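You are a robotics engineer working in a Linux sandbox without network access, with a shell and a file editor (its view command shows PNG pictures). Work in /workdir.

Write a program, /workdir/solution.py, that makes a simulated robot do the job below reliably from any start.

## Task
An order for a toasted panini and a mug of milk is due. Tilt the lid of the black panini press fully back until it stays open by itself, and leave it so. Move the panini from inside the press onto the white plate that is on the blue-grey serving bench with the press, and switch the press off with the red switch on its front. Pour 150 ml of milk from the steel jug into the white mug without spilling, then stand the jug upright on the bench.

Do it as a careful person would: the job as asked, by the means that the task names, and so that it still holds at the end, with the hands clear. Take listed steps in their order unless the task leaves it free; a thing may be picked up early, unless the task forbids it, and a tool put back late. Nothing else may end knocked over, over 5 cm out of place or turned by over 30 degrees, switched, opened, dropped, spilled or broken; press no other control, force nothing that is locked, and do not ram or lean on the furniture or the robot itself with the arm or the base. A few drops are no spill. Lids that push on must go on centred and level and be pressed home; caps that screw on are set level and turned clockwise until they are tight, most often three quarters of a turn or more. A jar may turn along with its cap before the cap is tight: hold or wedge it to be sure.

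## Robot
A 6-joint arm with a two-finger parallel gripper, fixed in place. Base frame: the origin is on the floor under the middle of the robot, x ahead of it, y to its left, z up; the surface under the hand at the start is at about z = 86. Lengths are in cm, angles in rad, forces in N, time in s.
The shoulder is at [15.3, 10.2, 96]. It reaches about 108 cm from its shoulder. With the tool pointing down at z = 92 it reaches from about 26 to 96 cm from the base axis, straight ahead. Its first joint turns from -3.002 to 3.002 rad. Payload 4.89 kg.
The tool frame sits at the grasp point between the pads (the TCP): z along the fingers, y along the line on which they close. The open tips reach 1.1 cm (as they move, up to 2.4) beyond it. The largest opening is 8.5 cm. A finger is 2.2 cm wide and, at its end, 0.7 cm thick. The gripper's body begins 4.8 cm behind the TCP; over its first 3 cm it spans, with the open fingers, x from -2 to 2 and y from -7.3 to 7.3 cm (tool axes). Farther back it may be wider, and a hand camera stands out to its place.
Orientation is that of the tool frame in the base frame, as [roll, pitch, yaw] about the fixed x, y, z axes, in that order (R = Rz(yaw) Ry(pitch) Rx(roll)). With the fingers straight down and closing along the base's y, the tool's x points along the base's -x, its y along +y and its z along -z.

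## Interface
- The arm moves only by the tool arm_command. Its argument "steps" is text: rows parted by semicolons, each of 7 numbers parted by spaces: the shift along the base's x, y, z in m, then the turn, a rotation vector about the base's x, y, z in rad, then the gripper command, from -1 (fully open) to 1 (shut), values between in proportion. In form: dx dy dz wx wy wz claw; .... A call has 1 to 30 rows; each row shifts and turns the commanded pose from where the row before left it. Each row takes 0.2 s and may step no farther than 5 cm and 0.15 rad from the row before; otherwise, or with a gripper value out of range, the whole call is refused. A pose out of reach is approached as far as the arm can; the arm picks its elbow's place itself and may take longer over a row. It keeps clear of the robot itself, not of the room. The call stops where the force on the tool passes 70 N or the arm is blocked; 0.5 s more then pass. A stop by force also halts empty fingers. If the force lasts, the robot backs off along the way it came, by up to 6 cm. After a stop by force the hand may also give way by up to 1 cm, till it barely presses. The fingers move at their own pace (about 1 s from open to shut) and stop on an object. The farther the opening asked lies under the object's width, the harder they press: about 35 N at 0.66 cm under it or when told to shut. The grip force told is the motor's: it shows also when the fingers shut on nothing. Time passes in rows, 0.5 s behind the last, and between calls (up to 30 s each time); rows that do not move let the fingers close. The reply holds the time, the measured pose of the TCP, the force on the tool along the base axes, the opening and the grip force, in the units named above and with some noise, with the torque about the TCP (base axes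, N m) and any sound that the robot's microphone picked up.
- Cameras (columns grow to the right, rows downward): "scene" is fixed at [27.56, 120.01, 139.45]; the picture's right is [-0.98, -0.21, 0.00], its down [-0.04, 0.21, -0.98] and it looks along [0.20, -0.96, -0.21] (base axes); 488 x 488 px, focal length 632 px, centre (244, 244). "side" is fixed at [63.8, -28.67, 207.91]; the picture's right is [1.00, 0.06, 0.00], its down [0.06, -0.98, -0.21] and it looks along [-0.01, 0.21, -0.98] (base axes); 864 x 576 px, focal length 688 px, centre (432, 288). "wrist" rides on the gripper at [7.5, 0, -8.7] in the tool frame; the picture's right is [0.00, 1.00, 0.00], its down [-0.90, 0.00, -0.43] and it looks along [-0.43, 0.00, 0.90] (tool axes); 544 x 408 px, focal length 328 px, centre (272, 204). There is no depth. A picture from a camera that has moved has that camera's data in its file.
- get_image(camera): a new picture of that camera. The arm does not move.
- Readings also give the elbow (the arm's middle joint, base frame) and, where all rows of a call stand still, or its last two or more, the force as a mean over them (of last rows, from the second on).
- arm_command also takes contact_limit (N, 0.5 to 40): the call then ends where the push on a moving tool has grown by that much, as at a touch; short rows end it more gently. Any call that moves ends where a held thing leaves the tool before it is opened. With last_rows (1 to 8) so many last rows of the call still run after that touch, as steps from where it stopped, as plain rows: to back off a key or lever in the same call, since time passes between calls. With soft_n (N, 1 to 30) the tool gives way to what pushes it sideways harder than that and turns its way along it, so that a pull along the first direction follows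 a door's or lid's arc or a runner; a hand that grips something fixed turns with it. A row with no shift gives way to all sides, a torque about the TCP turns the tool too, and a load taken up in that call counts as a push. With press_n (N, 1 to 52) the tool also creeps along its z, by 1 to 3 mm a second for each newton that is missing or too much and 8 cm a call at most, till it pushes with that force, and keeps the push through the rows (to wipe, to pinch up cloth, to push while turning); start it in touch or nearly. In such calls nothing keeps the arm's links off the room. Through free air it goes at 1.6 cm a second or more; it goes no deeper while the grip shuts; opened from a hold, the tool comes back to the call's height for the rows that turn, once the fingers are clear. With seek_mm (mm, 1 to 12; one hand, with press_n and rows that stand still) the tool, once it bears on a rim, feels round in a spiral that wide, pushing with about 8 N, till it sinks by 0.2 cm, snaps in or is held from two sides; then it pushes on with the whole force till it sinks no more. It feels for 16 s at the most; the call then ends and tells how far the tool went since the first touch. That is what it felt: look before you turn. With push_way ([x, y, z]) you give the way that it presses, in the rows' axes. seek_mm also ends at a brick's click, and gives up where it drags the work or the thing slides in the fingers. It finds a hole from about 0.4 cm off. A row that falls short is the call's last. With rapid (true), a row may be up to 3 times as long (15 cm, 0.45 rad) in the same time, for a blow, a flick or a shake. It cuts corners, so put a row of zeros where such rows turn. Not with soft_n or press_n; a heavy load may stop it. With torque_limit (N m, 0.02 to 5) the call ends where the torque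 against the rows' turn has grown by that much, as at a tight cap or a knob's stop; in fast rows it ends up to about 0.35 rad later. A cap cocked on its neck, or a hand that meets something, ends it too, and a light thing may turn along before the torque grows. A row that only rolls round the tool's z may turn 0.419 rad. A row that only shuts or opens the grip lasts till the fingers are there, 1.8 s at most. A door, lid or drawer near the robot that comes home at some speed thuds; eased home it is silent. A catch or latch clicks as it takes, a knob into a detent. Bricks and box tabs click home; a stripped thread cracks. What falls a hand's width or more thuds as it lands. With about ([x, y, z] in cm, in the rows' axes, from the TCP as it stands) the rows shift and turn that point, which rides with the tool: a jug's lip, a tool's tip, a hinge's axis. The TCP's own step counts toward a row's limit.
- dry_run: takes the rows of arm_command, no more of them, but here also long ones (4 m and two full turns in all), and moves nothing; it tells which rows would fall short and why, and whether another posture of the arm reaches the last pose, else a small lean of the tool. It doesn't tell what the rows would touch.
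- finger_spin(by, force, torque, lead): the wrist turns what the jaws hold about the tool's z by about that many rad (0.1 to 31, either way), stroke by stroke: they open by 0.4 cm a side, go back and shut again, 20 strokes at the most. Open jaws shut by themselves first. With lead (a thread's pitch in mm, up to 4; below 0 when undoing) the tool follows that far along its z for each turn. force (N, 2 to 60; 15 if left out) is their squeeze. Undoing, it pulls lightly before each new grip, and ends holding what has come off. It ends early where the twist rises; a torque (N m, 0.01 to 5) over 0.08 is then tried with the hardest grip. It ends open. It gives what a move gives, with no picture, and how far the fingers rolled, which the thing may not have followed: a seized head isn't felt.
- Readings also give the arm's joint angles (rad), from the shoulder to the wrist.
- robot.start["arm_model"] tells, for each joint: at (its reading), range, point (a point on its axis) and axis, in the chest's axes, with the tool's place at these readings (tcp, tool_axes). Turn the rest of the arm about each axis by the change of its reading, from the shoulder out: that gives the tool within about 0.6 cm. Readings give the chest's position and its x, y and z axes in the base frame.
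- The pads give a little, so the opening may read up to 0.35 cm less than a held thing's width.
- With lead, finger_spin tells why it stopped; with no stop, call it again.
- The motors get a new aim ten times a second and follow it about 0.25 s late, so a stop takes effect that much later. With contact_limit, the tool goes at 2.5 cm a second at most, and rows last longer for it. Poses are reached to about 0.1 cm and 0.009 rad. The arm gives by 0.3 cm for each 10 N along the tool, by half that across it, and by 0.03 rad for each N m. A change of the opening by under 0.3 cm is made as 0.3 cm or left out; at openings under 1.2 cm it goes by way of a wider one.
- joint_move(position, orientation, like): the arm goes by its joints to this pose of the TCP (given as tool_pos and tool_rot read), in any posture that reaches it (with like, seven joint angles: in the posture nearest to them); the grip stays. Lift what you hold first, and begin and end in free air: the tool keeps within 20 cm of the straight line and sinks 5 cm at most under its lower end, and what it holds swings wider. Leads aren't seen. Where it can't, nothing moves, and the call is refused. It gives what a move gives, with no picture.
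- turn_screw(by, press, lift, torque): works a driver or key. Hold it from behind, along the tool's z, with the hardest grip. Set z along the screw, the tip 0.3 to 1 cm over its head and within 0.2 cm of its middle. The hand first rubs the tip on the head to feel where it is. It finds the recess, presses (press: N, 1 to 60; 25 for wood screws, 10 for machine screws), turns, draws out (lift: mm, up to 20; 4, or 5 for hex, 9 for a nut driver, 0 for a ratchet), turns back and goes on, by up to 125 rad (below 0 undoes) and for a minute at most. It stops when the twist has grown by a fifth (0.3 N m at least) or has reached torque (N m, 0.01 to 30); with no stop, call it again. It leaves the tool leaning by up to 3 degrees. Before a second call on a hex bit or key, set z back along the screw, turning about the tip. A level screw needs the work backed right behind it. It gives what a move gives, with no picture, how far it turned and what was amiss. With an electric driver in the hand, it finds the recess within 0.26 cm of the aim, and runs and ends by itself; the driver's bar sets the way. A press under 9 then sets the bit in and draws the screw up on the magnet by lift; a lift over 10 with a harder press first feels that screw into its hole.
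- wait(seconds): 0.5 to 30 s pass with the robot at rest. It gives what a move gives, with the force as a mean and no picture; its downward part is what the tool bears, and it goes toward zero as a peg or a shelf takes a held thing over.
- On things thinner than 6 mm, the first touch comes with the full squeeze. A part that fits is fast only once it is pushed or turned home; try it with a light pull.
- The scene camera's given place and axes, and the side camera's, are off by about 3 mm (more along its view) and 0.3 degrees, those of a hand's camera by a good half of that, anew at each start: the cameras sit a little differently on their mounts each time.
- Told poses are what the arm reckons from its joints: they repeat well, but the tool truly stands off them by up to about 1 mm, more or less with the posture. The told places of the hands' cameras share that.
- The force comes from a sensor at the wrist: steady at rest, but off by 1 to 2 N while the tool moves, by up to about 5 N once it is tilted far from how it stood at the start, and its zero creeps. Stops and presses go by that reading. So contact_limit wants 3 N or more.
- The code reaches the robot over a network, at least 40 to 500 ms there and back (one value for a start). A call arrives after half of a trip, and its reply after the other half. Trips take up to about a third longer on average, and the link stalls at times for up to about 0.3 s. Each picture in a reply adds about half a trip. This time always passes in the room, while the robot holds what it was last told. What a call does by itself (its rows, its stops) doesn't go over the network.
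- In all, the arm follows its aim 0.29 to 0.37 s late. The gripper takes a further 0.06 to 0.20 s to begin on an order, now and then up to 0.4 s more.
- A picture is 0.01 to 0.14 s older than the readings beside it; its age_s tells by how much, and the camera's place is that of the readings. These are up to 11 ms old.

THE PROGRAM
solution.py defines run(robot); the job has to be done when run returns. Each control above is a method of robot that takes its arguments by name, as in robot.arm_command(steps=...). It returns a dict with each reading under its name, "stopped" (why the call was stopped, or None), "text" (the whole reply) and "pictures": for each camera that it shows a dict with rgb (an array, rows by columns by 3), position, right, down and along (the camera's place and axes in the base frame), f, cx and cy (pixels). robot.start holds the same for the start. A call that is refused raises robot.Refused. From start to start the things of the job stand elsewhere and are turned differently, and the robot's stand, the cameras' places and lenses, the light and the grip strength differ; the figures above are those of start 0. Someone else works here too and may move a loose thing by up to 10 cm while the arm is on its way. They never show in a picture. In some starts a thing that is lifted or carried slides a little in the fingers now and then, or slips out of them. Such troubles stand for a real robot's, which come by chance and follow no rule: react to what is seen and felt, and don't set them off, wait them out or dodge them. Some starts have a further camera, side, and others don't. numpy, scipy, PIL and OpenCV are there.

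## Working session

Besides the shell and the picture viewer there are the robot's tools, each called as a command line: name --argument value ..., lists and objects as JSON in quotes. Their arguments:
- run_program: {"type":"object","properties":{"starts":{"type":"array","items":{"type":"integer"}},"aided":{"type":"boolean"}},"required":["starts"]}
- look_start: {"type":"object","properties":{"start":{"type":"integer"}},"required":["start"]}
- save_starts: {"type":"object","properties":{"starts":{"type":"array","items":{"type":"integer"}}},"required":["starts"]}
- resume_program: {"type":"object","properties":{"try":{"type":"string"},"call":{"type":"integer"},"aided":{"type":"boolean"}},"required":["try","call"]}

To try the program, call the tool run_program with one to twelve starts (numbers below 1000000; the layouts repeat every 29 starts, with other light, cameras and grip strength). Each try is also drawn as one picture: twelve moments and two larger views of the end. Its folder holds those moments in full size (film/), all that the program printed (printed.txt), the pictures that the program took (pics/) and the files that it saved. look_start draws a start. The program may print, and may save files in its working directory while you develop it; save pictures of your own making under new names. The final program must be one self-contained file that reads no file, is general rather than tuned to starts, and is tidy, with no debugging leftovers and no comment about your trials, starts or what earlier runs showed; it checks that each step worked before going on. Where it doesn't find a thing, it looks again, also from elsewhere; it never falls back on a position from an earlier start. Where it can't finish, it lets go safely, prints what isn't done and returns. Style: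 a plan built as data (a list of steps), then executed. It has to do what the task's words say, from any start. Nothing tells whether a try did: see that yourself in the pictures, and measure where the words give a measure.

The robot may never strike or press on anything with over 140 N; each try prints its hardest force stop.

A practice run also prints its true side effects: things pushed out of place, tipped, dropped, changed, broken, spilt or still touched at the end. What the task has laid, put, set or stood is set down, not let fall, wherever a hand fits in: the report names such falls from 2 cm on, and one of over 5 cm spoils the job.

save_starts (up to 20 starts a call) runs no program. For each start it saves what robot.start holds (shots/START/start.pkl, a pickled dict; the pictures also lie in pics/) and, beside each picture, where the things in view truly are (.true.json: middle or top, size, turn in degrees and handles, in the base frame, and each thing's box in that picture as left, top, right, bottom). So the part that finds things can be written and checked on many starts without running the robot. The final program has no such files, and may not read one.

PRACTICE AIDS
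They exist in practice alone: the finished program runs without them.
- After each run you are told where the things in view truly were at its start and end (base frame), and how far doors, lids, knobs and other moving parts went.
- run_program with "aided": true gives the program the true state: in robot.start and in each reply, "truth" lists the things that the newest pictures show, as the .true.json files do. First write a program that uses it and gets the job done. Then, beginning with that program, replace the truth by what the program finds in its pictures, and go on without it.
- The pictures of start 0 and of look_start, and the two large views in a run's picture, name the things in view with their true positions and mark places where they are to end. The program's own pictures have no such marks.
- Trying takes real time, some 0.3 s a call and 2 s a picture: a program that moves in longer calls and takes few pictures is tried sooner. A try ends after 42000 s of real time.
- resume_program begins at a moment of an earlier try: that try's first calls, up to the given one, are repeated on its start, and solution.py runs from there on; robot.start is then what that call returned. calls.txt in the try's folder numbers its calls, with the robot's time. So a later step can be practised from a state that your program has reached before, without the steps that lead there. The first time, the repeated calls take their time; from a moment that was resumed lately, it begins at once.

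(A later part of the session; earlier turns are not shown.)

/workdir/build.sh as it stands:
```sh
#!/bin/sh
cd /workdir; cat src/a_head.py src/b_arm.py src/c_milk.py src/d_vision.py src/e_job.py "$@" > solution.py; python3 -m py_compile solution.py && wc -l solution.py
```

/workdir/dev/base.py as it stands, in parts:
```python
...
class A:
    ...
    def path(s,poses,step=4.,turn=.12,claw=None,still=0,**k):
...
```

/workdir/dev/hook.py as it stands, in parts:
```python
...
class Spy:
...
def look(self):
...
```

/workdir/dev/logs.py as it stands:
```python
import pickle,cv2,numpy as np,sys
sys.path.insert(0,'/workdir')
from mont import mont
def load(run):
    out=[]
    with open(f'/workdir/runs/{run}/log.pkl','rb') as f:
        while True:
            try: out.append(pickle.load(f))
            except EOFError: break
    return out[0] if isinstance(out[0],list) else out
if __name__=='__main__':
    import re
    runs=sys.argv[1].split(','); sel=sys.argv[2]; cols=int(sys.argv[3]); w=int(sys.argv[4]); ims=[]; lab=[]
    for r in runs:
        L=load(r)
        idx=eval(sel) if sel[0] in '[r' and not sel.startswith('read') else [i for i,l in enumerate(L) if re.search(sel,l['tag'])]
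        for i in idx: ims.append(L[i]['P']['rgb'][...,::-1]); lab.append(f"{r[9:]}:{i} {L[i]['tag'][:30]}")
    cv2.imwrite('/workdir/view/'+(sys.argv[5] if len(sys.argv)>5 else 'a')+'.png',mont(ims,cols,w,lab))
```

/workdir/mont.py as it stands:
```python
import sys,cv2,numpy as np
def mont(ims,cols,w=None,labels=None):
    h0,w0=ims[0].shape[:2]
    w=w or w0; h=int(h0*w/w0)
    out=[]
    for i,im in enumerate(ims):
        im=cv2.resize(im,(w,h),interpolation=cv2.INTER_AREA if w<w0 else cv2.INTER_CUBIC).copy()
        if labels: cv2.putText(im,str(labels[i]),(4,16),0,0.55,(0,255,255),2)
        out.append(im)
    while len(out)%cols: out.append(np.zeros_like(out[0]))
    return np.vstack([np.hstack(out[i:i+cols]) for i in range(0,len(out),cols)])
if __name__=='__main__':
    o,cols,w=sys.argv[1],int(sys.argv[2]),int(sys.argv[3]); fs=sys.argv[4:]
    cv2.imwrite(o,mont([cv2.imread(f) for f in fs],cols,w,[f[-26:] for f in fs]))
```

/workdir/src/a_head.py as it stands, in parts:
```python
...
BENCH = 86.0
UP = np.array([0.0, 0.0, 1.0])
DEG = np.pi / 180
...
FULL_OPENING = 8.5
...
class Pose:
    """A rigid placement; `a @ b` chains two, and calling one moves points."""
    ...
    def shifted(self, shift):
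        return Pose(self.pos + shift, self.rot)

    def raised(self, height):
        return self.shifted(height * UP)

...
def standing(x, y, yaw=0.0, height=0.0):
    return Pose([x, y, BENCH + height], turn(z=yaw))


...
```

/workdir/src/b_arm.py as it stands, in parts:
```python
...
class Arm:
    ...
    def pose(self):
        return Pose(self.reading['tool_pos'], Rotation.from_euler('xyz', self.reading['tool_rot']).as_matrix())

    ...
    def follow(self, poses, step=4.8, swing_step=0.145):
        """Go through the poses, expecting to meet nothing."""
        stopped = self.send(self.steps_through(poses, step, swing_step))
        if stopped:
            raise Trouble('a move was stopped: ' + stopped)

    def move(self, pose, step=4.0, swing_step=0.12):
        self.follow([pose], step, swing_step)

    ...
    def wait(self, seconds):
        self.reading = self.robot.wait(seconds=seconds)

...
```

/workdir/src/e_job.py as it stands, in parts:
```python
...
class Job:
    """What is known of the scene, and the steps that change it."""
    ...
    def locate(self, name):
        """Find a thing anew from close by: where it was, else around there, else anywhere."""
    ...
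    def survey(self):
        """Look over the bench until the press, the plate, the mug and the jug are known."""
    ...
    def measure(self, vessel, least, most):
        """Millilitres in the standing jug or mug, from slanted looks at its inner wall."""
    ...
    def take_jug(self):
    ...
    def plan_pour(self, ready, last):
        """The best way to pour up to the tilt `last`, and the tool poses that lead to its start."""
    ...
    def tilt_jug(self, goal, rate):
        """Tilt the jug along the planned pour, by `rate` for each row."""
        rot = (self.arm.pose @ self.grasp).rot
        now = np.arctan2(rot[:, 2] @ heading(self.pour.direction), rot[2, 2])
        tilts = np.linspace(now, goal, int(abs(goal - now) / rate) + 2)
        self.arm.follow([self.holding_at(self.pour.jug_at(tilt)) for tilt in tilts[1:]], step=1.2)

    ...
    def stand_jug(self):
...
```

View /workdir/runs/016_start1/film.png

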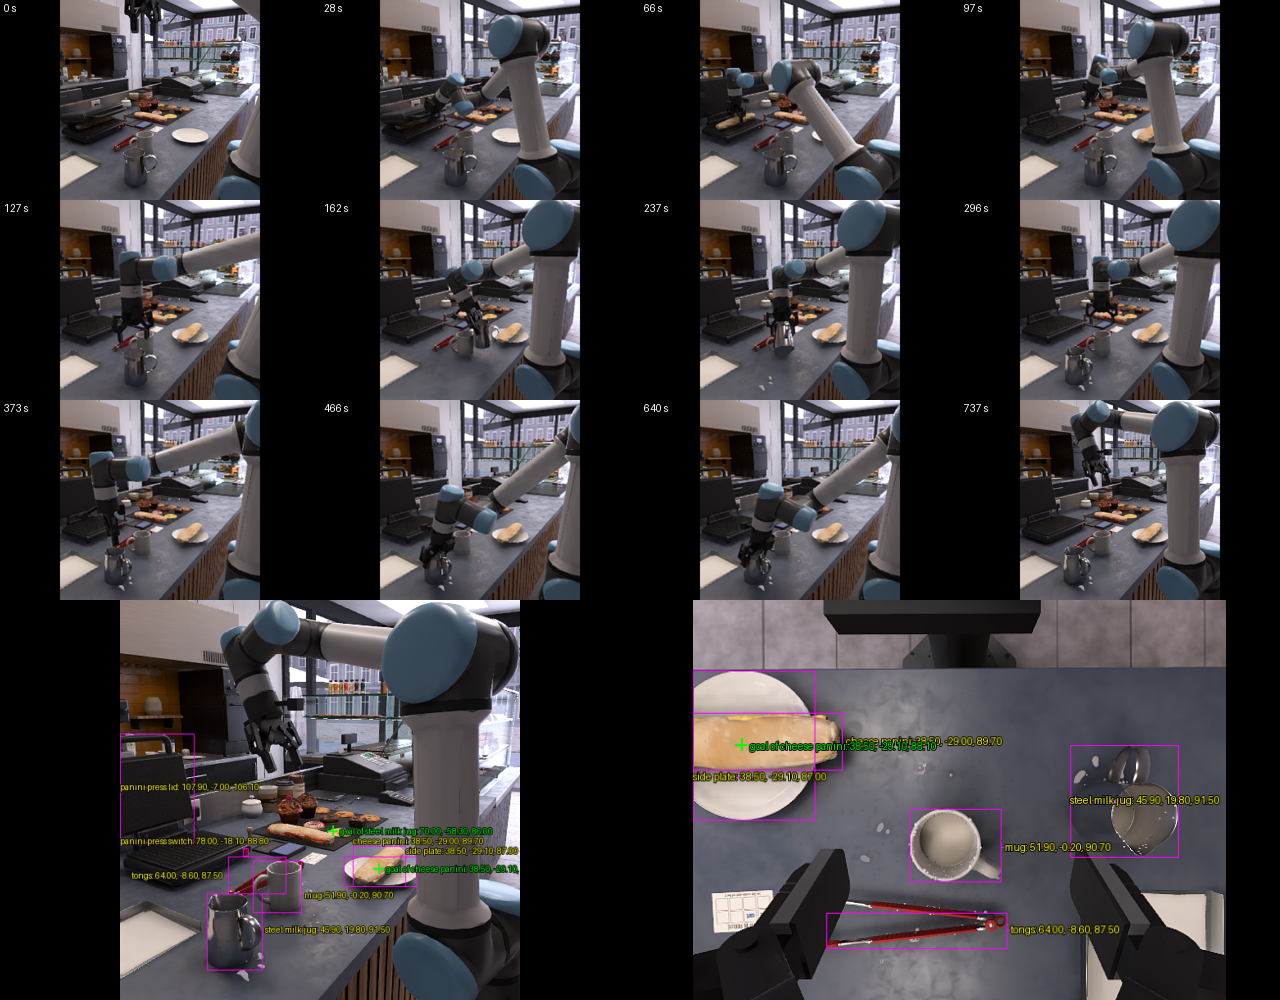

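```bash
cd /workdir && python3 - <<'E'
import sys; sys.path.insert(0,'dev')
from logs import load
for r in ('016_start0','016_start1'):
    L=load(r)
    print(r,len(L))
    for i,l in enumerate(L): print(i,l['tag'][:60],round(l['clock']),end=' | ')
    print()
E
```

```text
016_start0 82
0 survey 2 | 1 survey 4 | 2 survey 7 | 3 survey 15 | 4 locate:press<open_lid 17 | 5 lid_is_open 45 | 6 locate:plate<serve_panini 49 | 7 locate:panini<take_panini<serve_panini 53 | 8 take_panini<serve_panini 54 | 9 locate:plate<serve_panini 63 | 10 locate:panini<take_panini<serve_panini 67 | 11 locate:panini<take_panini<serve_panini 68 | 12 take_panini<serve_panini 70 | 13 locate:plate<put_panini<serve_panini 91 | 14 put_panini<serve_panini 94 | 15 locate:panini<panini_is_served 103 | 16 panini_is_served 103 | 17 see_switch<switch_off 106 | 18 see_switch<press_is_off 120 | 19 locate:jug<measure:jug<gauge_milk<milk_is_poured<pour_milk 124 | 20 measure:jug<gauge_milk<milk_is_poured<pour_milk 129 | 21 measure:jug<gauge_milk<milk_is_poured<pour_milk 132 | 22 measure:jug<gauge_milk<milk_is_poured<pour_milk 136 | 23 measure:jug<gauge_milk<milk_is_poured<pour_milk 139 | 24 locate:mug<pour_milk 145 | 25 locate:jug<pour_milk 148 | 26 take_jug<pour_milk 151 | 27 take_jug<pour_milk 161 | 28 mug_is_in_place<bring_jug_over_mug<pour_milk 169 | 29 mug_is_in_place<bring_jug_over_mug<pour_milk 176 | 30 right_jug<stand_jug<pour_milk 192 | 31 stand_jug<pour_milk 198 | 32 stand_jug<pour_milk 204 | 33 locate:jug<measure:jug<gauge_milk<milk_is_poured 214 | 34 measure:jug<gauge_milk<milk_is_poured 219 | 35 measure:jug<gauge_milk<milk_is_poured 222 | 36 measure:jug<gauge_milk<milk_is_poured 226 | 37 measure:jug<gauge_milk<milk_is_poured 229 | 38 locate:mug<measure:mug<gauge_milk<milk_is_poured 235 | 39 measure:mug<gauge_milk<milk_is_poured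 240 | 40 measure:mug<gauge_milk<milk_is_poured 244 | 41 measure:mug<gauge_milk<milk_is_poured 248 | 42 measure:mug<gauge_milk<milk_is_poured 251 | 43 locate:mug<pour_milk 255 | 44 locate:jug<pour_milk 259 | 45 take_jug<pour_milk 262 | 46 take_jug<pour_milk 271 | 47 mug_is_in_place<bring_jug_over_mug<pour_milk 279 | 48 mug_is_in_place<bring_jug_over_mug<pour_milk 286 | 49 right_jug<stand_jug<pour_milk 300 | 50 stand_jug<pour_milk 306 | 51 stand_jug<pour_milk 313 | 52 locate:jug<measure:jug<gauge_milk<milk_is_poured 322 | 53 measure:jug<gauge_milk<milk_is_poured 327 | 54 measure:jug<gauge_milk<milk_is_poured 331 | 55 measure:jug<gauge_milk<milk_is_poured 334 | 56 measure:jug<gauge_milk<milk_is_poured 338 | 57 locate:mug<measure:mug<gauge_milk<milk_is_poured 344 | 58 measure:mug<gauge_milk<milk_is_poured 349 | 59 measure:mug<gauge_milk<milk_is_poured 352 | 60 measure:mug<gauge_milk<milk_is_poured 356 | 61 measure:mug<gauge_milk<milk_is_poured 360 | 62 locate:mug<pour_milk 364 | 63 locate:jug<pour_milk 367 | 64 take_jug<pour_milk 370 | 65 take_jug<pour_milk 380 | 66 mug_is_in_place<bring_jug_over_mug<pour_milk 389 | 67 mug_is_in_place<bring_jug_over_mug<pour_milk 395 | 68 right_jug<stand_jug<pour_milk 409 | 69 stand_jug<pour_milk 416 | 70 stand_jug<pour_milk 422 | 71 locate:jug<measure:jug<gauge_milk<milk_is_poured 432 | 72 measure:jug<gauge_milk<milk_is_poured 436 | 73 measure:jug<gauge_milk<milk_is_poured 440 | 74 measure:jug<gauge_milk<milk_is_poured 444 | 75 measure:jug<gauge_milk<milk_is_poured 447 | 76 locate:mug<measure:mug<gauge_milk<milk_is_poured 453 | 77 measure:mug<gauge_milk<milk_is_poured 458 | 78 measure:mug<gauge_milk<milk_is_poured 462 | 79 measure:mug<gauge_milk<milk_is_poured 465 | 80 measure:mug<gauge_milk<milk_is_poured 469 | 81 locate:jug<jug_stands 473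 | 
016_start1 126
0 survey 2 | 1 survey 4 | 2 survey 7 | 3 survey 16 | 4 locate:press<open_lid 18 | 5 lid_is_open 46 | 6 locate:plate<serve_panini 49 | 7 locate:panini<take_panini<serve_panini 54 | 8 take_panini<serve_panini 56 | 9 locate:plate<put_panini<serve_panini 76 | 10 put_panini<serve_panini 79 | 11 locate:panini<panini_is_served 92 | 12 panini_is_served 92 | 13 see_switch<switch_off 95 | 14 see_switch<press_is_off 108 | 15 locate:jug<measure:jug<gauge_milk<milk_is_poured<pour_milk 112 | 16 measure:jug<gauge_milk<milk_is_poured<pour_milk 117 | 17 measure:jug<gauge_milk<milk_is_poured<pour_milk 120 | 18 measure:jug<gauge_milk<milk_is_poured<pour_milk 124 | 19 measure:jug<gauge_milk<milk_is_poured<pour_milk 127 | 20 locate:mug<pour_milk 132 | 21 locate:jug<pour_milk 134 | 22 take_jug<pour_milk 140 | 23 take_jug<pour_milk 149 | 24 mug_is_in_place<bring_jug_over_mug<pour_milk 156 | 25 mug_is_in_place<bring_jug_over_mug<pour_milk 162 | 26 stand_jug<recover 170 | 27 stand_jug<recover 176 | 28 locate:mug<pour_milk 188 | 29 locate:mug<pour_milk 189 | 30 locate:jug<pour_milk 191 | 31 locate:jug<pour_milk 193 | 32 take_jug<pour_milk 200 | 33 take_jug<pour_milk 208 | 34 mug_is_in_place<bring_jug_over_mug<pour_milk 215 | 35 mug_is_in_place<bring_jug_over_mug<pour_milk 222 | 36 right_jug<stand_jug<pour_milk 237 | 37 stand_jug<pour_milk 243 | 38 stand_jug<pour_milk 247 | 39 locate:jug<measure:jug<gauge_milk<milk_is_poured 260 | 40 measure:jug<gauge_milk<milk_is_poured 265 | 41 measure:jug<gauge_milk<milk_is_poured 268 | 42 measure:jug<gauge_milk<milk_is_poured 272 | 43 measure:jug<gauge_milk<milk_is_poured 275 | 44 locate:mug<measure:mug<gauge_milk<milk_is_poured 280 | 45 measure:mug<gauge_milk<milk_is_poured 285 | 46 measure:mug<gauge_milk<milk_is_poured 289 | 47 measure:mug<gauge_milk<milk_is_poured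 292 | 48 measure:mug<gauge_milk<milk_is_poured 296 | 49 locate:mug<pour_milk 300 | 50 locate:jug<pour_milk 302 | 51 take_jug<pour_milk 309 | 52 take_jug<pour_milk 317 | 53 mug_is_in_place<bring_jug_over_mug<pour_milk 324 | 54 mug_is_in_place<bring_jug_over_mug<pour_milk 330 | 55 right_jug<stand_jug<pour_milk 345 | 56 stand_jug<pour_milk 351 | 57 stand_jug<pour_milk 355 | 58 locate:jug<measure:jug<gauge_milk<milk_is_poured 368 | 59 measure:jug<gauge_milk<milk_is_poured 373 | 60 measure:jug<gauge_milk<milk_is_poured 376 | 61 measure:jug<gauge_milk<milk_is_poured 380 | 62 measure:jug<gauge_milk<milk_is_poured 383 | 63 locate:mug<measure:mug<gauge_milk<milk_is_poured 388 | 64 measure:mug<gauge_milk<milk_is_poured 393 | 65 measure:mug<gauge_milk<milk_is_poured 397 | 66 measure:mug<gauge_milk<milk_is_poured 400 | 67 measure:mug<gauge_milk<milk_is_poured 404 | 68 locate:mug<pour_milk 408 | 69 locate:jug<pour_milk 410 | 70 take_jug<pour_milk 417 | 71 take_jug<pour_milk 425 | 72 mug_is_in_place<bring_jug_over_mug<pour_milk 432 | 73 mug_is_in_place<bring_jug_over_mug<pour_milk 438 | 74 right_jug<stand_jug<pour_milk 452 | 75 stand_jug<pour_milk 458 | 76 stand_jug<pour_milk 463 | 77 locate:jug<measure:jug<gauge_milk<milk_is_poured 476 | 78 measure:jug<gauge_milk<milk_is_poured 481 | 79 measure:jug<gauge_milk<milk_is_poured 484 | 80 measure:jug<gauge_milk<milk_is_poured 488 | 81 measure:jug<gauge_milk<milk_is_poured 491 | 82 locate:mug<measure:mug<gauge_milk<milk_is_poured 496 | 83 measure:mug<gauge_milk<milk_is_poured 501 | 84 measure:mug<gauge_milk<milk_is_poured 504 | 85 measure:mug<gauge_milk<milk_is_poured 508 | 86 measure:mug<gauge_milk<milk_is_poured 512 | 87 locate:mug<pour_milk 516 | 88 locate:jug<pour_milk 518 | 89 take_jug<pour_milk 525 | 90 take_jug<pour_milk 534 | 91 mug_is_in_place<bring_jug_over_mug<pour_milk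 540 | 92 mug_is_in_place<bring_jug_over_mug<pour_milk 546 | 93 right_jug<stand_jug<pour_milk 561 | 94 stand_jug<pour_milk 567 | 95 stand_jug<pour_milk 571 | 96 locate:jug<measure:jug<gauge_milk<milk_is_poured 586 | 97 measure:jug<gauge_milk<milk_is_poured 591 | 98 measure:jug<gauge_milk<milk_is_poured 595 | 99 measure:jug<gauge_milk<milk_is_poured 598 | 100 measure:jug<gauge_milk<milk_is_poured 601 | 101 locate:mug<measure:mug<gauge_milk<milk_is_poured 606 | 102 measure:mug<gauge_milk<milk_is_poured 612 | 103 measure:mug<gauge_milk<milk_is_poured 615 | 104 measure:mug<gauge_milk<milk_is_poured 618 | 105 measure:mug<gauge_milk<milk_is_poured 622 | 106 locate:mug<pour_milk 626 | 107 locate:jug<pour_milk 628 | 108 take_jug<pour_milk 635 | 109 take_jug<pour_milk 644 | 110 mug_is_in_place<bring_jug_over_mug<pour_milk 650 | 111 mug_is_in_place<bring_jug_over_mug<pour_milk 656 | 112 right_jug<stand_jug<pour_milk 670 | 113 stand_jug<pour_milk 677 | 114 stand_jug<pour_milk 681 | 115 locate:jug<measure:jug<gauge_milk<milk_is_poured 694 | 116 measure:jug<gauge_milk<milk_is_poured 699 | 117 measure:jug<gauge_milk<milk_is_poured 702 | 118 measure:jug<gauge_milk<milk_is_poured 706 | 119 measure:jug<gauge_milk<milk_is_poured 709 | 120 locate:mug<measure:mug<gauge_milk<milk_is_poured 714 | 121 measure:mug<gauge_milk<milk_is_poured 719 | 122 measure:mug<gauge_milk<milk_is_poured 723 | 123 measure:mug<gauge_milk<milk_is_poured 726 | 124 measure:mug<gauge_milk<milk_is_poured 730 | 125 locate:jug<jug_stands 734 | 
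```

```bash
cd /workdir && python3 dev/logs.py 016_start1 "[22,23,24,25,26,27,29,31,33,35,36,38]" 4 400; cat runs/016_start1/calls.txt | sed -n 75,125p | cut -c1-220
```

```text
75 144.9 s arm_command
76 146.9 s arm_command
77 148.9 s arm_command
78 149.0 s get_image
79 150.9 s arm_command
80 156.1 s arm_command
81 156.3 s get_image
82 162.3 s arm_command
83 162.4 s get_image
84 164.8 s wait
85 170.3 s arm_command
86 170.5 s get_image
87 176.1 s arm_command
88 176.2 s get_image
89 177.4 s arm_command
90 178.8 s arm_command
91 180.0 s arm_command
92 181.3 s arm_command
93 182.7 s arm_command
94 187.5 s arm_command
95 187.6 s get_image
96 188.7 s arm_command
97 188.8 s get_image
98 190.9 s arm_command
99 191.0 s get_image
100 193.1 s arm_command
101 193.2 s get_image
102 199.5 s arm_command
103 199.7 s get_image
104 201.6 s arm_command
105 204.4 s arm_command
106 206.6 s arm_command
107 208.5 s arm_command
108 208.7 s get_image
109 211.2 s arm_command
110 215.4 s arm_command
111 215.5 s get_image
112 221.5 s arm_command
113 221.7 s get_image
114 223.0 s arm_command
115 229.0 s arm_command
116 232.6 s wait
117 237.2 s arm_command
118 237.3 s get_image
119 243.3 s arm_command
120 243.5 s get_image
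121 247.2 s arm_command
122 247.4 s get_image
123 250.7 s arm_command
124 252.1 s arm_command
125 253.4 s arm_command
```

View /workdir/view/a.png

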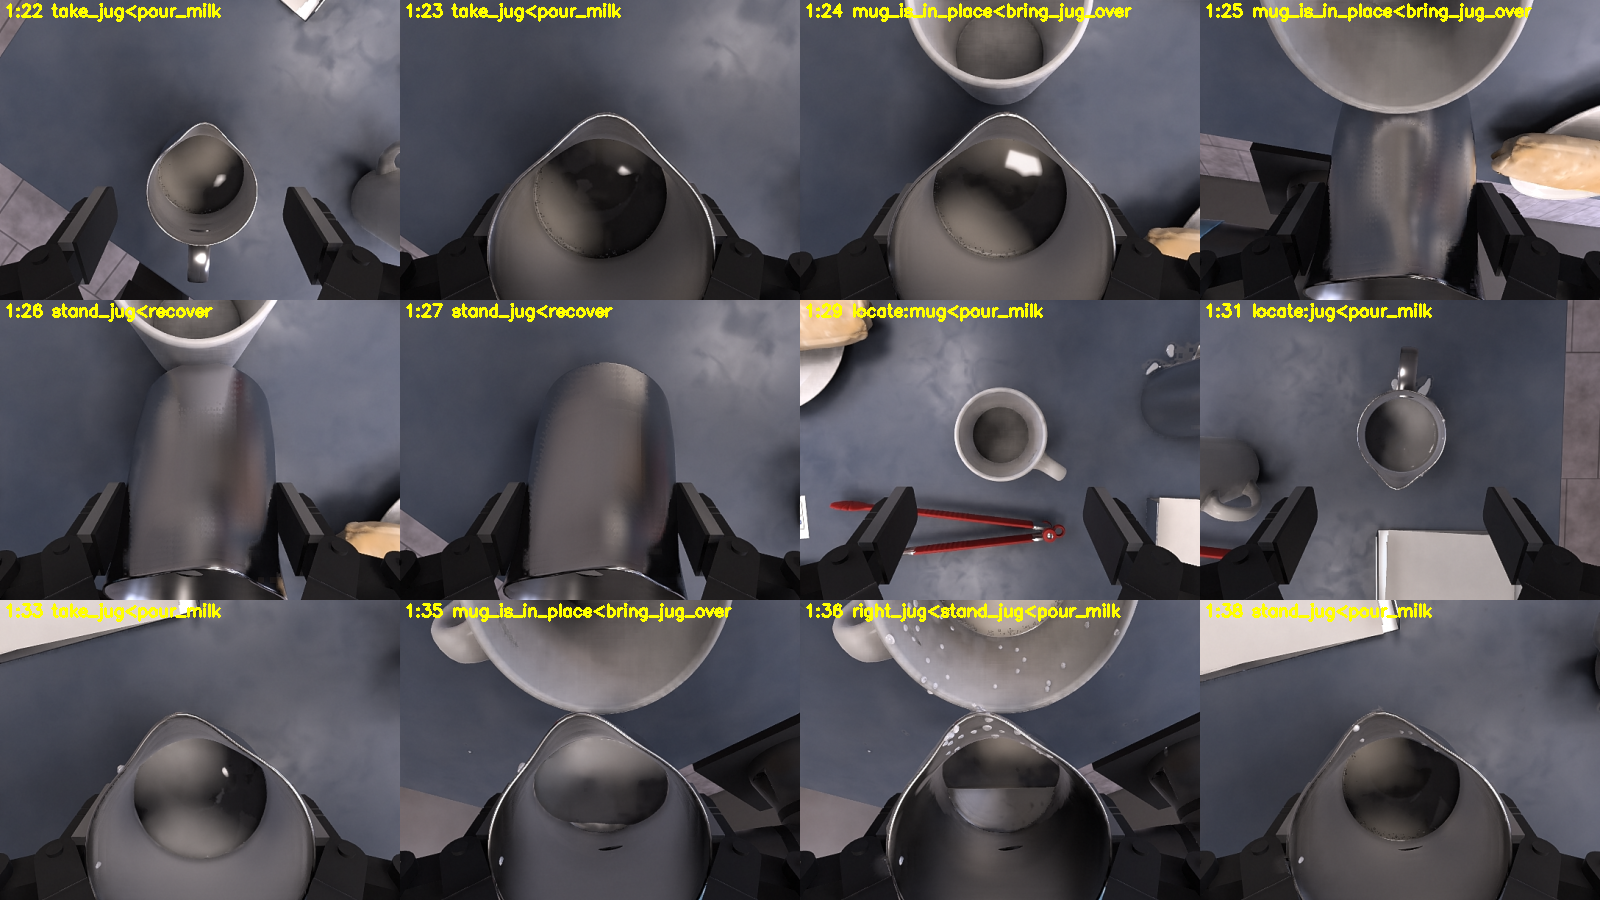

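```bash
cd /workdir && python3 - <<'E'
exec(open('dev/env.py').read())
for r in ('016_start1','016_start0'):
    L=load(r)
    for i,l in enumerate(L):
        if l['held']=='jug':
            g=Pose(*l['grasp']); t=Pose(l['p'],l['R']); j=t@g
            print(r[-6:],i,l['tag'][:22],round(l['clock']),'w',l['width'],'sq',l['squeeze'],'tool',l['p'].round(2),'tilt',round(np.arccos(j.rot[2,2])/DEG),'jugpos',j.pos.round(1),'yaw',round(j.yaw/DEG),'mug',l['things']['mug'][0].round(1))
E
ls runs/016_start1 runs/016_start1/film; ls runs/016_start1/pics | head -3
```

```text
runs/016_start1:
calls.txt
film
film.png
log.pkl
pics
printed.txt
solution.py

runs/016_start1/film:
00_0s.png
01_28s.png
02_66s.png
03_97s.png
04_127s.png
05_162s.png
06_237s.png
07_296s.png
08_373s.png
09_466s.png
10_640s.png
11_737s.png
000_scene.json
000_scene.png
000_side.json<stdin>:7: RuntimeWarning: invalid value encountered in arccos
Traceback (most recent call last):
  File "<stdin>", line 7, in <module>
ValueError: cannot convert float NaN to integer
```

```bash
cd /workdir && python3 - <<'E'
exec(open('dev/env.py').read())
for r in ('016_start1','016_start0'):
    L=load(r)
    for i,l in enumerate(L):
        if l['held']=='jug' and i<60:
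            g=Pose(*l['grasp']); t=Pose(l['p'],l['R']); j=t@g
            print(r[-6:],i,l['tag'][:22],round(l['clock']),'w',l['width'],'sq',l['squeeze'],'tool',l['p'].round(2),'tilt',round(np.arccos(min(1,j.rot[2,2]))/DEG),'jugpos',j.pos.round(1),'yaw',round(j.yaw/DEG),'mug',l['things']['mug'][0].round(1))
im=cv2.imread('runs/016_start1/film/05_162s.png'); print(im.shape)
cv2.imwrite('view/a.png',cv2.resize(im[200:460,120:400],None,fx=3.5,fy=3.5,interpolation=cv2.INTER_CUBIC))
E
```

```text
start1 23 take_jug<pour_milk 149 w 7.76 sq 34.9 tool [40.38 16.51 93.23] tilt 0 jugpos [40.3 16.5 86. ] yaw 37 mug [49.5 -2.1 86. ]
start1 24 mug_is_in_place<bring_ 156 w 7.76 sq 34.9 tool [40.2  -4.91 95.2 ] tilt 0 jugpos [40.2 -4.8 88. ] yaw 17 mug [49.5 -2.1 86. ]
start1 25 mug_is_in_place<bring_ 162 w 7.6 sq 29.4 tool [42.64 -4.25 98.83] tilt 48 jugpos [37.5 -5.8 94. ] yaw 17 mug [49.3 -2.2 86. ]
start1 26 stand_jug<recover 170 w 7.56 sq 29.0 tool [39.99 -5.06 95.27] tilt 0 jugpos [39.9 -5.  88. ] yaw 16 mug [49.3 -2.2 86. ]
start1 27 stand_jug<recover 176 w 7.56 sq 29.1 tool [40.39 16.52 95.42] tilt 0 jugpos [40.4 16.5 88.2] yaw 38 mug [49.3 -2.2 86. ]
start1 33 take_jug<pour_milk 208 w 7.88 sq 32.8 tool [46.8  19.82 93.14] tilt 0 jugpos [46.8 19.8 86. ] yaw -14 mug [50.9 -1.7 86. ]
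start1 34 mug_is_in_place<bring_ 215 w 7.64 sq 35.2 tool [44.58  5.77 95.14] tilt 1 jugpos [44.6  5.7 88. ] yaw -49 mug [50.9 -1.7 86. ]
start1 35 mug_is_in_place<bring_ 222 w 7.64 sq 35.2 tool [46.13  3.79 98.87] tilt 48 jugpos [42.7  7.8 94.1] yaw -49 mug [50.8 -1.5 86. ]
start1 36 right_jug<stand_jug<po 237 w 7.64 sq 34.8 tool [46.22  3.89 98.88] tilt 48 jugpos [42.7  7.9 94.1] yaw -50 mug [50.7 -1.5 86. ]
start1 37 stand_jug<pour_milk 243 w 7.64 sq 35.1 tool [44.32  5.93 95.12] tilt 0 jugpos [44.3  5.9 88. ] yaw -49 mug [50.7 -1.5 86. ]
start1 38 stand_jug<pour_milk 247 w 7.64 sq 34.5 tool [46.87 19.89 95.68] tilt 0 jugpos [46.9 19.8 88.2] yaw -14 mug [50.7 -1.5 86. ]
start1 52 take_jug<pour_milk 317 w 7.76 sq 36.0 tool [46.9  19.75 93.19] tilt 0 jugpos [46.9 19.8 86. ] yaw -3 mug [51.  -1.7 86. ]
start1 53 mug_is_in_place<bring_ 324 w 7.76 sq 35.3 tool [44.49  5.76 95.21] tilt 0 jugpos [44.5  5.7 88. ] yaw -50 mug [51.  -1.7 86. ]
start1 54 mug_is_in_place<bring_ 330 w 7.76 sq 34.5 tool [46.28  3.64 98.84] tilt 48 jugpos [42.8  7.7 94. ] yaw -49 mug [50.8 -1.6 86. ]
start1 55 right_jug<stand_jug<po 345 w 7.76 sq 34.4 tool [46.28  3.69 98.93] tilt 48 jugpos [42.8  7.7 94.1] yaw -49 mug [50.8 -1.6 86. ]
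start1 56 stand_jug<pour_milk 351 w 7.76 sq 34.4 tool [44.41  5.85 95.1 ] tilt 0 jugpos [44.4  5.9 87.9] yaw -49 mug [50.8 -1.6 86. ]
start1 57 stand_jug<pour_milk 355 w 7.76 sq 34.4 tool [46.89 19.74 95.39] tilt 0 jugpos [46.9 19.7 88.2] yaw -2 mug [50.8 -1.6 86. ]
start0 27 take_jug<pour_milk 161 w 7.75 sq 33.0 tool [40.26 27.32 93.19] tilt 0 jugpos [40.1 27.3 86. ] yaw 144 mug [33.9 -8.1 86. ]
start0 28 mug_is_in_place<bring_ 169 w 7.75 sq 32.7 tool [43.17 -4.48 95.19] tilt 0 jugpos [43.1 -4.7 88. ] yaw -159 mug [33.9 -8.1 86. ]
start0 29 mug_is_in_place<bring_ 176 w 7.75 sq 32.6 tool [40.64 -5.45 98.91] tilt 48 jugpos [45.6 -3.7 94. ] yaw -160 mug [34. -8. 86.]
start0 30 right_jug<stand_jug<po 192 w 7.75 sq 31.3 tool [40.66 -5.46 98.95] tilt 48 jugpos [45.6 -3.7 94. ] yaw -160 mug [34.1 -8.  86. ]
start0 31 stand_jug<pour_milk 198 w 7.75 sq 32.2 tool [43.3  -4.47 95.19] tilt 0 jugpos [43.2 -4.7 88. ] yaw -160 mug [34.1 -8.  86. ]
start0 32 stand_jug<pour_milk 204 w 7.75 sq 31.8 tool [40.18 27.34 95.37] tilt 0 jugpos [40.  27.3 88.2] yaw 144 mug [34.1 -8.  86. ]
start0 46 take_jug<pour_milk 271 w 7.79 sq 32.9 tool [40.37 27.58 93.15] tilt 0 jugpos [40.3 27.7 86. ] yaw 147 mug [33.9 -8.1 86. ]
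start0 47 mug_is_in_place<bring_ 279 w 7.75 sq 32.7 tool [43.23 -4.6  95.16] tilt 0 jugpos [43.1 -4.6 88. ] yaw -160 mug [33.9 -8.1 86. ]
start0 48 mug_is_in_place<bring_ 286 w 7.75 sq 31.9 tool [40.76 -5.56 98.92] tilt 48 jugpos [45.7 -3.8 94. ] yaw -160 mug [34. -8. 86.]
start0 49 right_jug<stand_jug<po 300 w 7.75 sq 30.9 tool [40.79 -5.57 98.91] tilt 48 jugpos [45.7 -3.8 94. ] yaw -160 mug [34.1 -8.  86. ]
start0 50 stand_jug<pour_milk 306 w 7.75 sq 32.4 tool [43.31 -4.45 95.14] tilt 0 jugpos [43.1 -4.5 88. ] yaw -160 mug [34.1 -8.  86. ]
start0 51 stand_jug<pour_milk 313 w 7.75 sq 31.3 tool [40.39 27.57 95.42] tilt 0 jugpos [40.3 27.6 88.3] yaw 148 mug [34.1 -8.  86. ]
(400, 640, 3)
```

View /workdir/view/a.png

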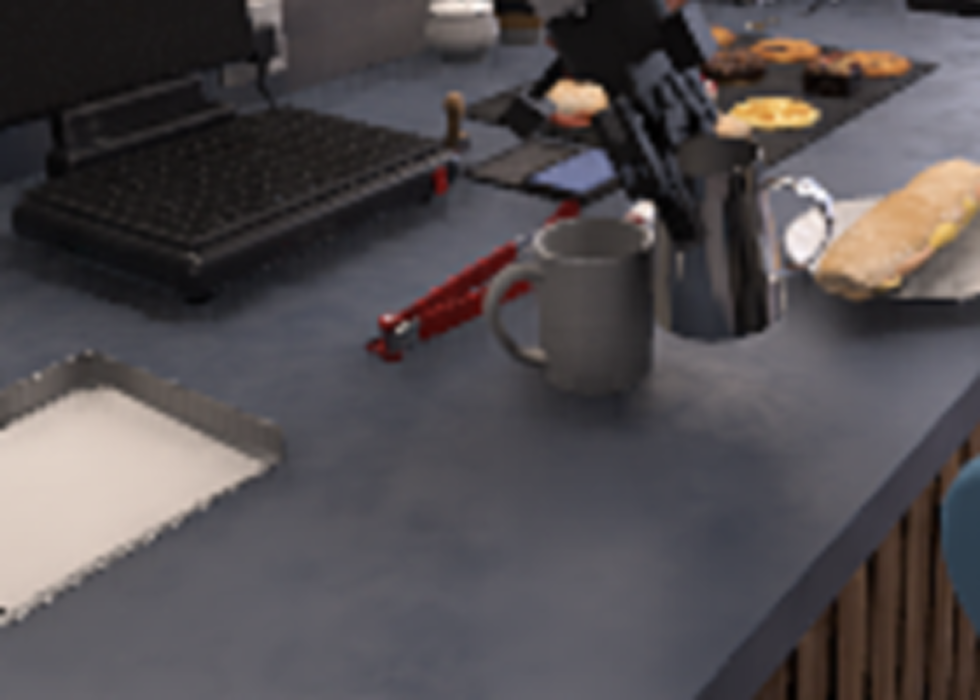

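```bash
cd /workdir && cat > dev/dump.py <<'E'

# ======== calibration: empty the jug on the bench
def run(robot):
    job=Job(Spy(robot)); job.lid_up=True
    job.arm.opening=FULL_OPENING
    if job.arm.pose.pos[2]<BENCH+30: job.arm.move(job.arm.pose.raised(BENCH+30-job.arm.pose.pos[2]))
    job.things['press']=standing(103,-5)
    job.survey()
    print('jug',job.measure('jug',0,330))
    job.locate('jug'); job.take_jug()
    jug=job.things['jug']; mug=job.things['mug']
    job.things['panini']=Pose(mug.pos+6*UP,mug.rot)
    job.things['mug']=standing(50,max(jug.pos[1],mug.pos[1]+18))
    job.arm.move(job.arm.pose.raised(3))
    job.things['mug']=job.things['mug'].shifted([0,12,0])
    pour,way=job.plan_pour(45*DEG,112*DEG)
    job.arm.follow(way); job.pour=pour
    job.tilt_jug(112*DEG,1.5*DEG); job.arm.wait(8); job.look()
    job.tilt_jug(0,3*DEG); job.pour=None; job.look()
    job.stand_jug()
E
./build.sh dev/hook.py dev/dump.py; grep -n "get_image" runs/016_start0/calls.txt | awk '{printf "%s@%s ", $1,$2}'
```

```text
1409 solution.py
2:2@2.1 4:4@4.6 6:6@7.1 8:8@15.3 10:10@17.0 20:20@45.6 22:22@48.9 24:24@53.0 26:26@54.6 31:31@62.9 33:33@66.8 35:35@68.4 37:37@70.3 49:49@91.4 51:51@93.8 57:57@103.1 58:58@103.5 60:60@106.7 68:68@120.4 70:70@123.9 72:72@128.8 74:74@132.4 76:76@136.0 78:78@139.5 80:80@145.2 82:82@148.3 84:84@151.2 89:89@160.9 92:92@169.6 94:94@175.7 99:99@191.7 101:101@198.0 103:103@204.5 109:109@213.9 111:111@218.8 113:113@222.3 115:115@225.9 117:117@229.5 119:119@235.2 121:121@240.7 123:123@244.2 125:125@247.7 127:127@251.3 129:129@255.6 131:131@258.9 133:133@261.8 138:138@270.9 141:141@279.6 143:143@285.9 148:148@300.4 150:150@306.6 152:152@313.2 158:158@322.5 160:160@327.4 162:162@330.9 164:164@334.4 166:166@338.0 168:168@343.7 170:170@349.1 172:172@352.6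 174:174@356.1 176:176@359.7 178:178@363.9 180:180@367.3 182:182@370.2 187:187@380.0 190:190@388.8 192:192@395.1 197:197@409.6 199:199@415.9 201:201@422.4 207:207@431.7 209:209@436.7 211:211@440.5 213:213@444.0 215:215@447.5 217:217@453.1 219:219@458.5 221:221@462.0 223:223@465.5 225:225@469.1 227:227@473.5 
```

resume_program --try "016_start0" --call 70

```text
start 0: the program ran to its end; ended at 242 s after 47 calls; force stops 0; side effects: spilled 201 ml or g; something was spilt; picture: runs/017_start0/film.png
truly, at the start (base frame, cm): panini press lid middle [90.4, -2.0, 97.9], turned to 11.5 degrees (shut 0.0, open 100.0); cheese panini middle [88.0, -2.0, 93.6], turned 0.0 degrees; side plate middle [41.2, -28.4, 87.0], turned 139.0 degrees; panini press switch middle [77.9, -13.0, 88.7], turned to 7.0 degrees (shut -7.0, open 7.0); steel milk jug middle [41.7, 26.3, 91.5], turned -33.0 degrees; mug middle [33.7, -6.2, 90.7], turned 98.0 degrees; serving bench top [70.0, -53.3, 86.0], turned -90.0 degrees
truly, at the end (base frame, cm): panini press lid middle [107.8, -2.0, 106.1], turned to 100.0 degrees (shut 0.0, open 100.0); cheese panini middle [41.3, -28.4, 89.7], turned -29.0 degrees; side plate middle [41.2, -28.4, 87.0], turned 139.0 degrees; panini press switch middle [77.9, -13.0, 88.8], turned to -7.0 degrees (shut -7.0, open 7.0); steel milk jug middle [41.6, 26.4, 91.5], turned -33.0 degrees; mug middle [33.7, -6.2, 90.7], turned 98.0 degrees; paper napkin middle [67.1, 30.8, 86.4], its own corners [[59.5, 39.2, 86.4], [58.7, 23.2, 86.4], [74.7, 22.4, 86.4], [75.5, 38.4, 86.4]], 100% lying open; paper napkin middle [67.4, 31.2, 86.3], its own corners [[59.3, 39.0, 86.3], [59.5, 23.0, 86.3], [75.5, 23.3, 86.3], [75.3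, 39.3, 86.3]], 100% lying open; paper napkin middle [67.7, 30.8, 86.2], its own corners [[60.0, 39.1, 86.2], [59.4, 23.1, 86.2], [75.4, 22.5, 86.2], [76.0, 38.5, 86.2]], 100% lying open; paper napkin middle [68.0, 31.2, 86.2], its own corners [[59.7, 38.9, 86.2], [60.3, 22.9, 86.2], [76.3, 23.5, 86.2], [75.7, 39.5, 86.2]], 100% lying open; napkin tray middle [68.0, 31.0, 87.1], turned -90.0 degrees; tongs middle [64.0, -3.6, 87.5], turned -90.0 degrees
truly, parts that move: panini press lid turns from 0 (shut) to 100 (open) degrees: 11.5 at the start, 11.5 to 100 on the way, 100 at the end; panini press switch turns from -7 (shut) to 7 (open) degrees: 7 at the start, -7 to 7 on the way, -7 at the end; spray bottle trigger turns from 0 (shut) to 20 (open) degrees: -0 at the start, -0 to -0 on the way, -0 at the end
   measure jug 205.3 156.6
jug 205.34865354135897
```

resume_program --try "016_start0" --call 129

```text
start 0: the program ran to its end; ended at 371 s after 46 calls; force stops 0; side effects: spilled 68 ml or g; something was spilt; picture: runs/018_start0/film.png
truly, at the start (base frame, cm): panini press lid middle [90.4, -2.0, 97.9], turned to 11.5 degrees (shut 0.0, open 100.0); cheese panini middle [88.0, -2.0, 93.6], turned 0.0 degrees; side plate middle [41.2, -28.4, 87.0], turned 139.0 degrees; panini press switch middle [77.9, -13.0, 88.7], turned to 7.0 degrees (shut -7.0, open 7.0); steel milk jug middle [41.7, 26.3, 91.5], turned -33.0 degrees; mug middle [33.7, -6.2, 90.7], turned 98.0 degrees; serving bench top [70.0, -53.3, 86.0], turned -90.0 degrees
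truly, at the end (base frame, cm): panini press lid middle [107.8, -2.0, 106.1], turned to 100.0 degrees (shut 0.0, open 100.0); cheese panini middle [41.3, -28.4, 89.7], turned -29.0 degrees; side plate middle [41.2, -28.4, 87.0], turned 139.0 degrees; panini press switch middle [77.9, -13.0, 88.8], turned to -7.0 degrees (shut -7.0, open 7.0); steel milk jug middle [41.7, 26.6, 91.5], turned -32.0 degrees; mug middle [33.7, -6.2, 90.7], turned 98.0 degrees; paper napkin middle [67.1, 30.8, 86.4], its own corners [[59.5, 39.2, 86.4], [58.7, 23.2, 86.4], [74.7, 22.4, 86.4], [75.5, 38.4, 86.4]], 100% lying open; paper napkin middle [67.4, 31.2, 86.3], its own corners [[59.3, 39.0, 86.3], [59.5, 23.0, 86.3], [75.5, 23.3, 86.3], [75.3, 39.3, 86.3]], 100% lying open; paper napkin middle [67.7, 30.8, 86.2], its own corners [[60.0, 39.1, 86.2], [59.4, 23.1, 86.2], [75.4, 22.5, 86.2], [76.0, 38.5, 86.2]], 100% lying open; paper napkin middle [68.0, 31.2, 86.2], its own corners [[59.7, 38.9, 86.2], [60.3, 22.9, 86.2], [76.3, 23.5, 86.2], [75.7, 39.5, 86.2]], 100% lying open; napkin tray middle [68.0, 31.0, 87.1], turned -90.0 degrees; tongs middle [64.0, -3.6, 87.5], turned -90.0 degrees
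truly, parts that move: panini press lid turns from 0 (shut) to 100 (open) degrees: 11.5 at the start, 11.5 to 100 on the way, 100 at the end; panini press switch turns from -7 (shut) to 7 (open) degrees: 7 at the start, -7 to 7 on the way, -7 at the end
   measure jug 67.4 286.9
jug 67.3545720926541
```

```bash
cd /workdir && python3 dev/logs.py 016_start0 "[7,8,10,11,12,14]" 3 500; python3 - <<'E'
exec(open('dev/env.py').read())
L=load('016_start0')
for i in range(7,16):
    l=L[i]; print(i,l['tag'][:25],l['clock'],l['p'].round(1),{k:(v[0].round(1).tolist(),round(Pose(*v).yaw/DEG)) for k,v in l['things'].items() if k=='panini'})
E
sed -n 24,32p runs/016_start0/calls.txt
```

```text
7 locate:panini<take_panini 52.8 [ 88.   -2.9 110.5] {'panini': ([88.0, -2.1, 91.8], 89)}
8 take_panini<serve_panini 54.4 [ 87.7  -2.1 102.2] {'panini': ([87.7, -2.0, 91.8], -89)}
9 locate:plate<serve_panini 62.7 [ 44.8 -28.3 115. ] {'panini': ([87.8, -1.2, 91.8], -90)}
10 locate:panini<take_panini 66.6 [ 87.8  -1.9 110.5] {'panini': ([87.8, -1.2, 91.8], -90)}
11 locate:panini<take_panini 68.3 [ 89.5  -2.9 110.7] {'panini': ([92.8, -2.0, 91.8], -89)}
12 take_panini<serve_panini 70.1 [ 92.8  -1.9 102.1] {'panini': ([92.8, -1.9, 91.8], -89)}
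13 locate:plate<put_panini<s 91.2 [ 48.3 -32.2 101.3] {'panini': ([92.9, -1.2, 91.8], -90)}
14 put_panini<serve_panini 93.6 [ 41.4 -28.3  93.3] {'panini': ([92.9, -1.2, 91.8], -90)}
15 locate:panini<panini_is_s 102.8 [ 40.9 -29.  106.6] {'panini': ([41.3, -28.3, 87.8], -119)}
24 53.0 s get_image
25 54.4 s arm_command
26 54.6 s get_image
27 56.4 s arm_command
28 57.8 s arm_command
29 59.0 s arm_command
30 62.7 s arm_command
31 62.9 s get_image
32 66.6 s arm_command
```

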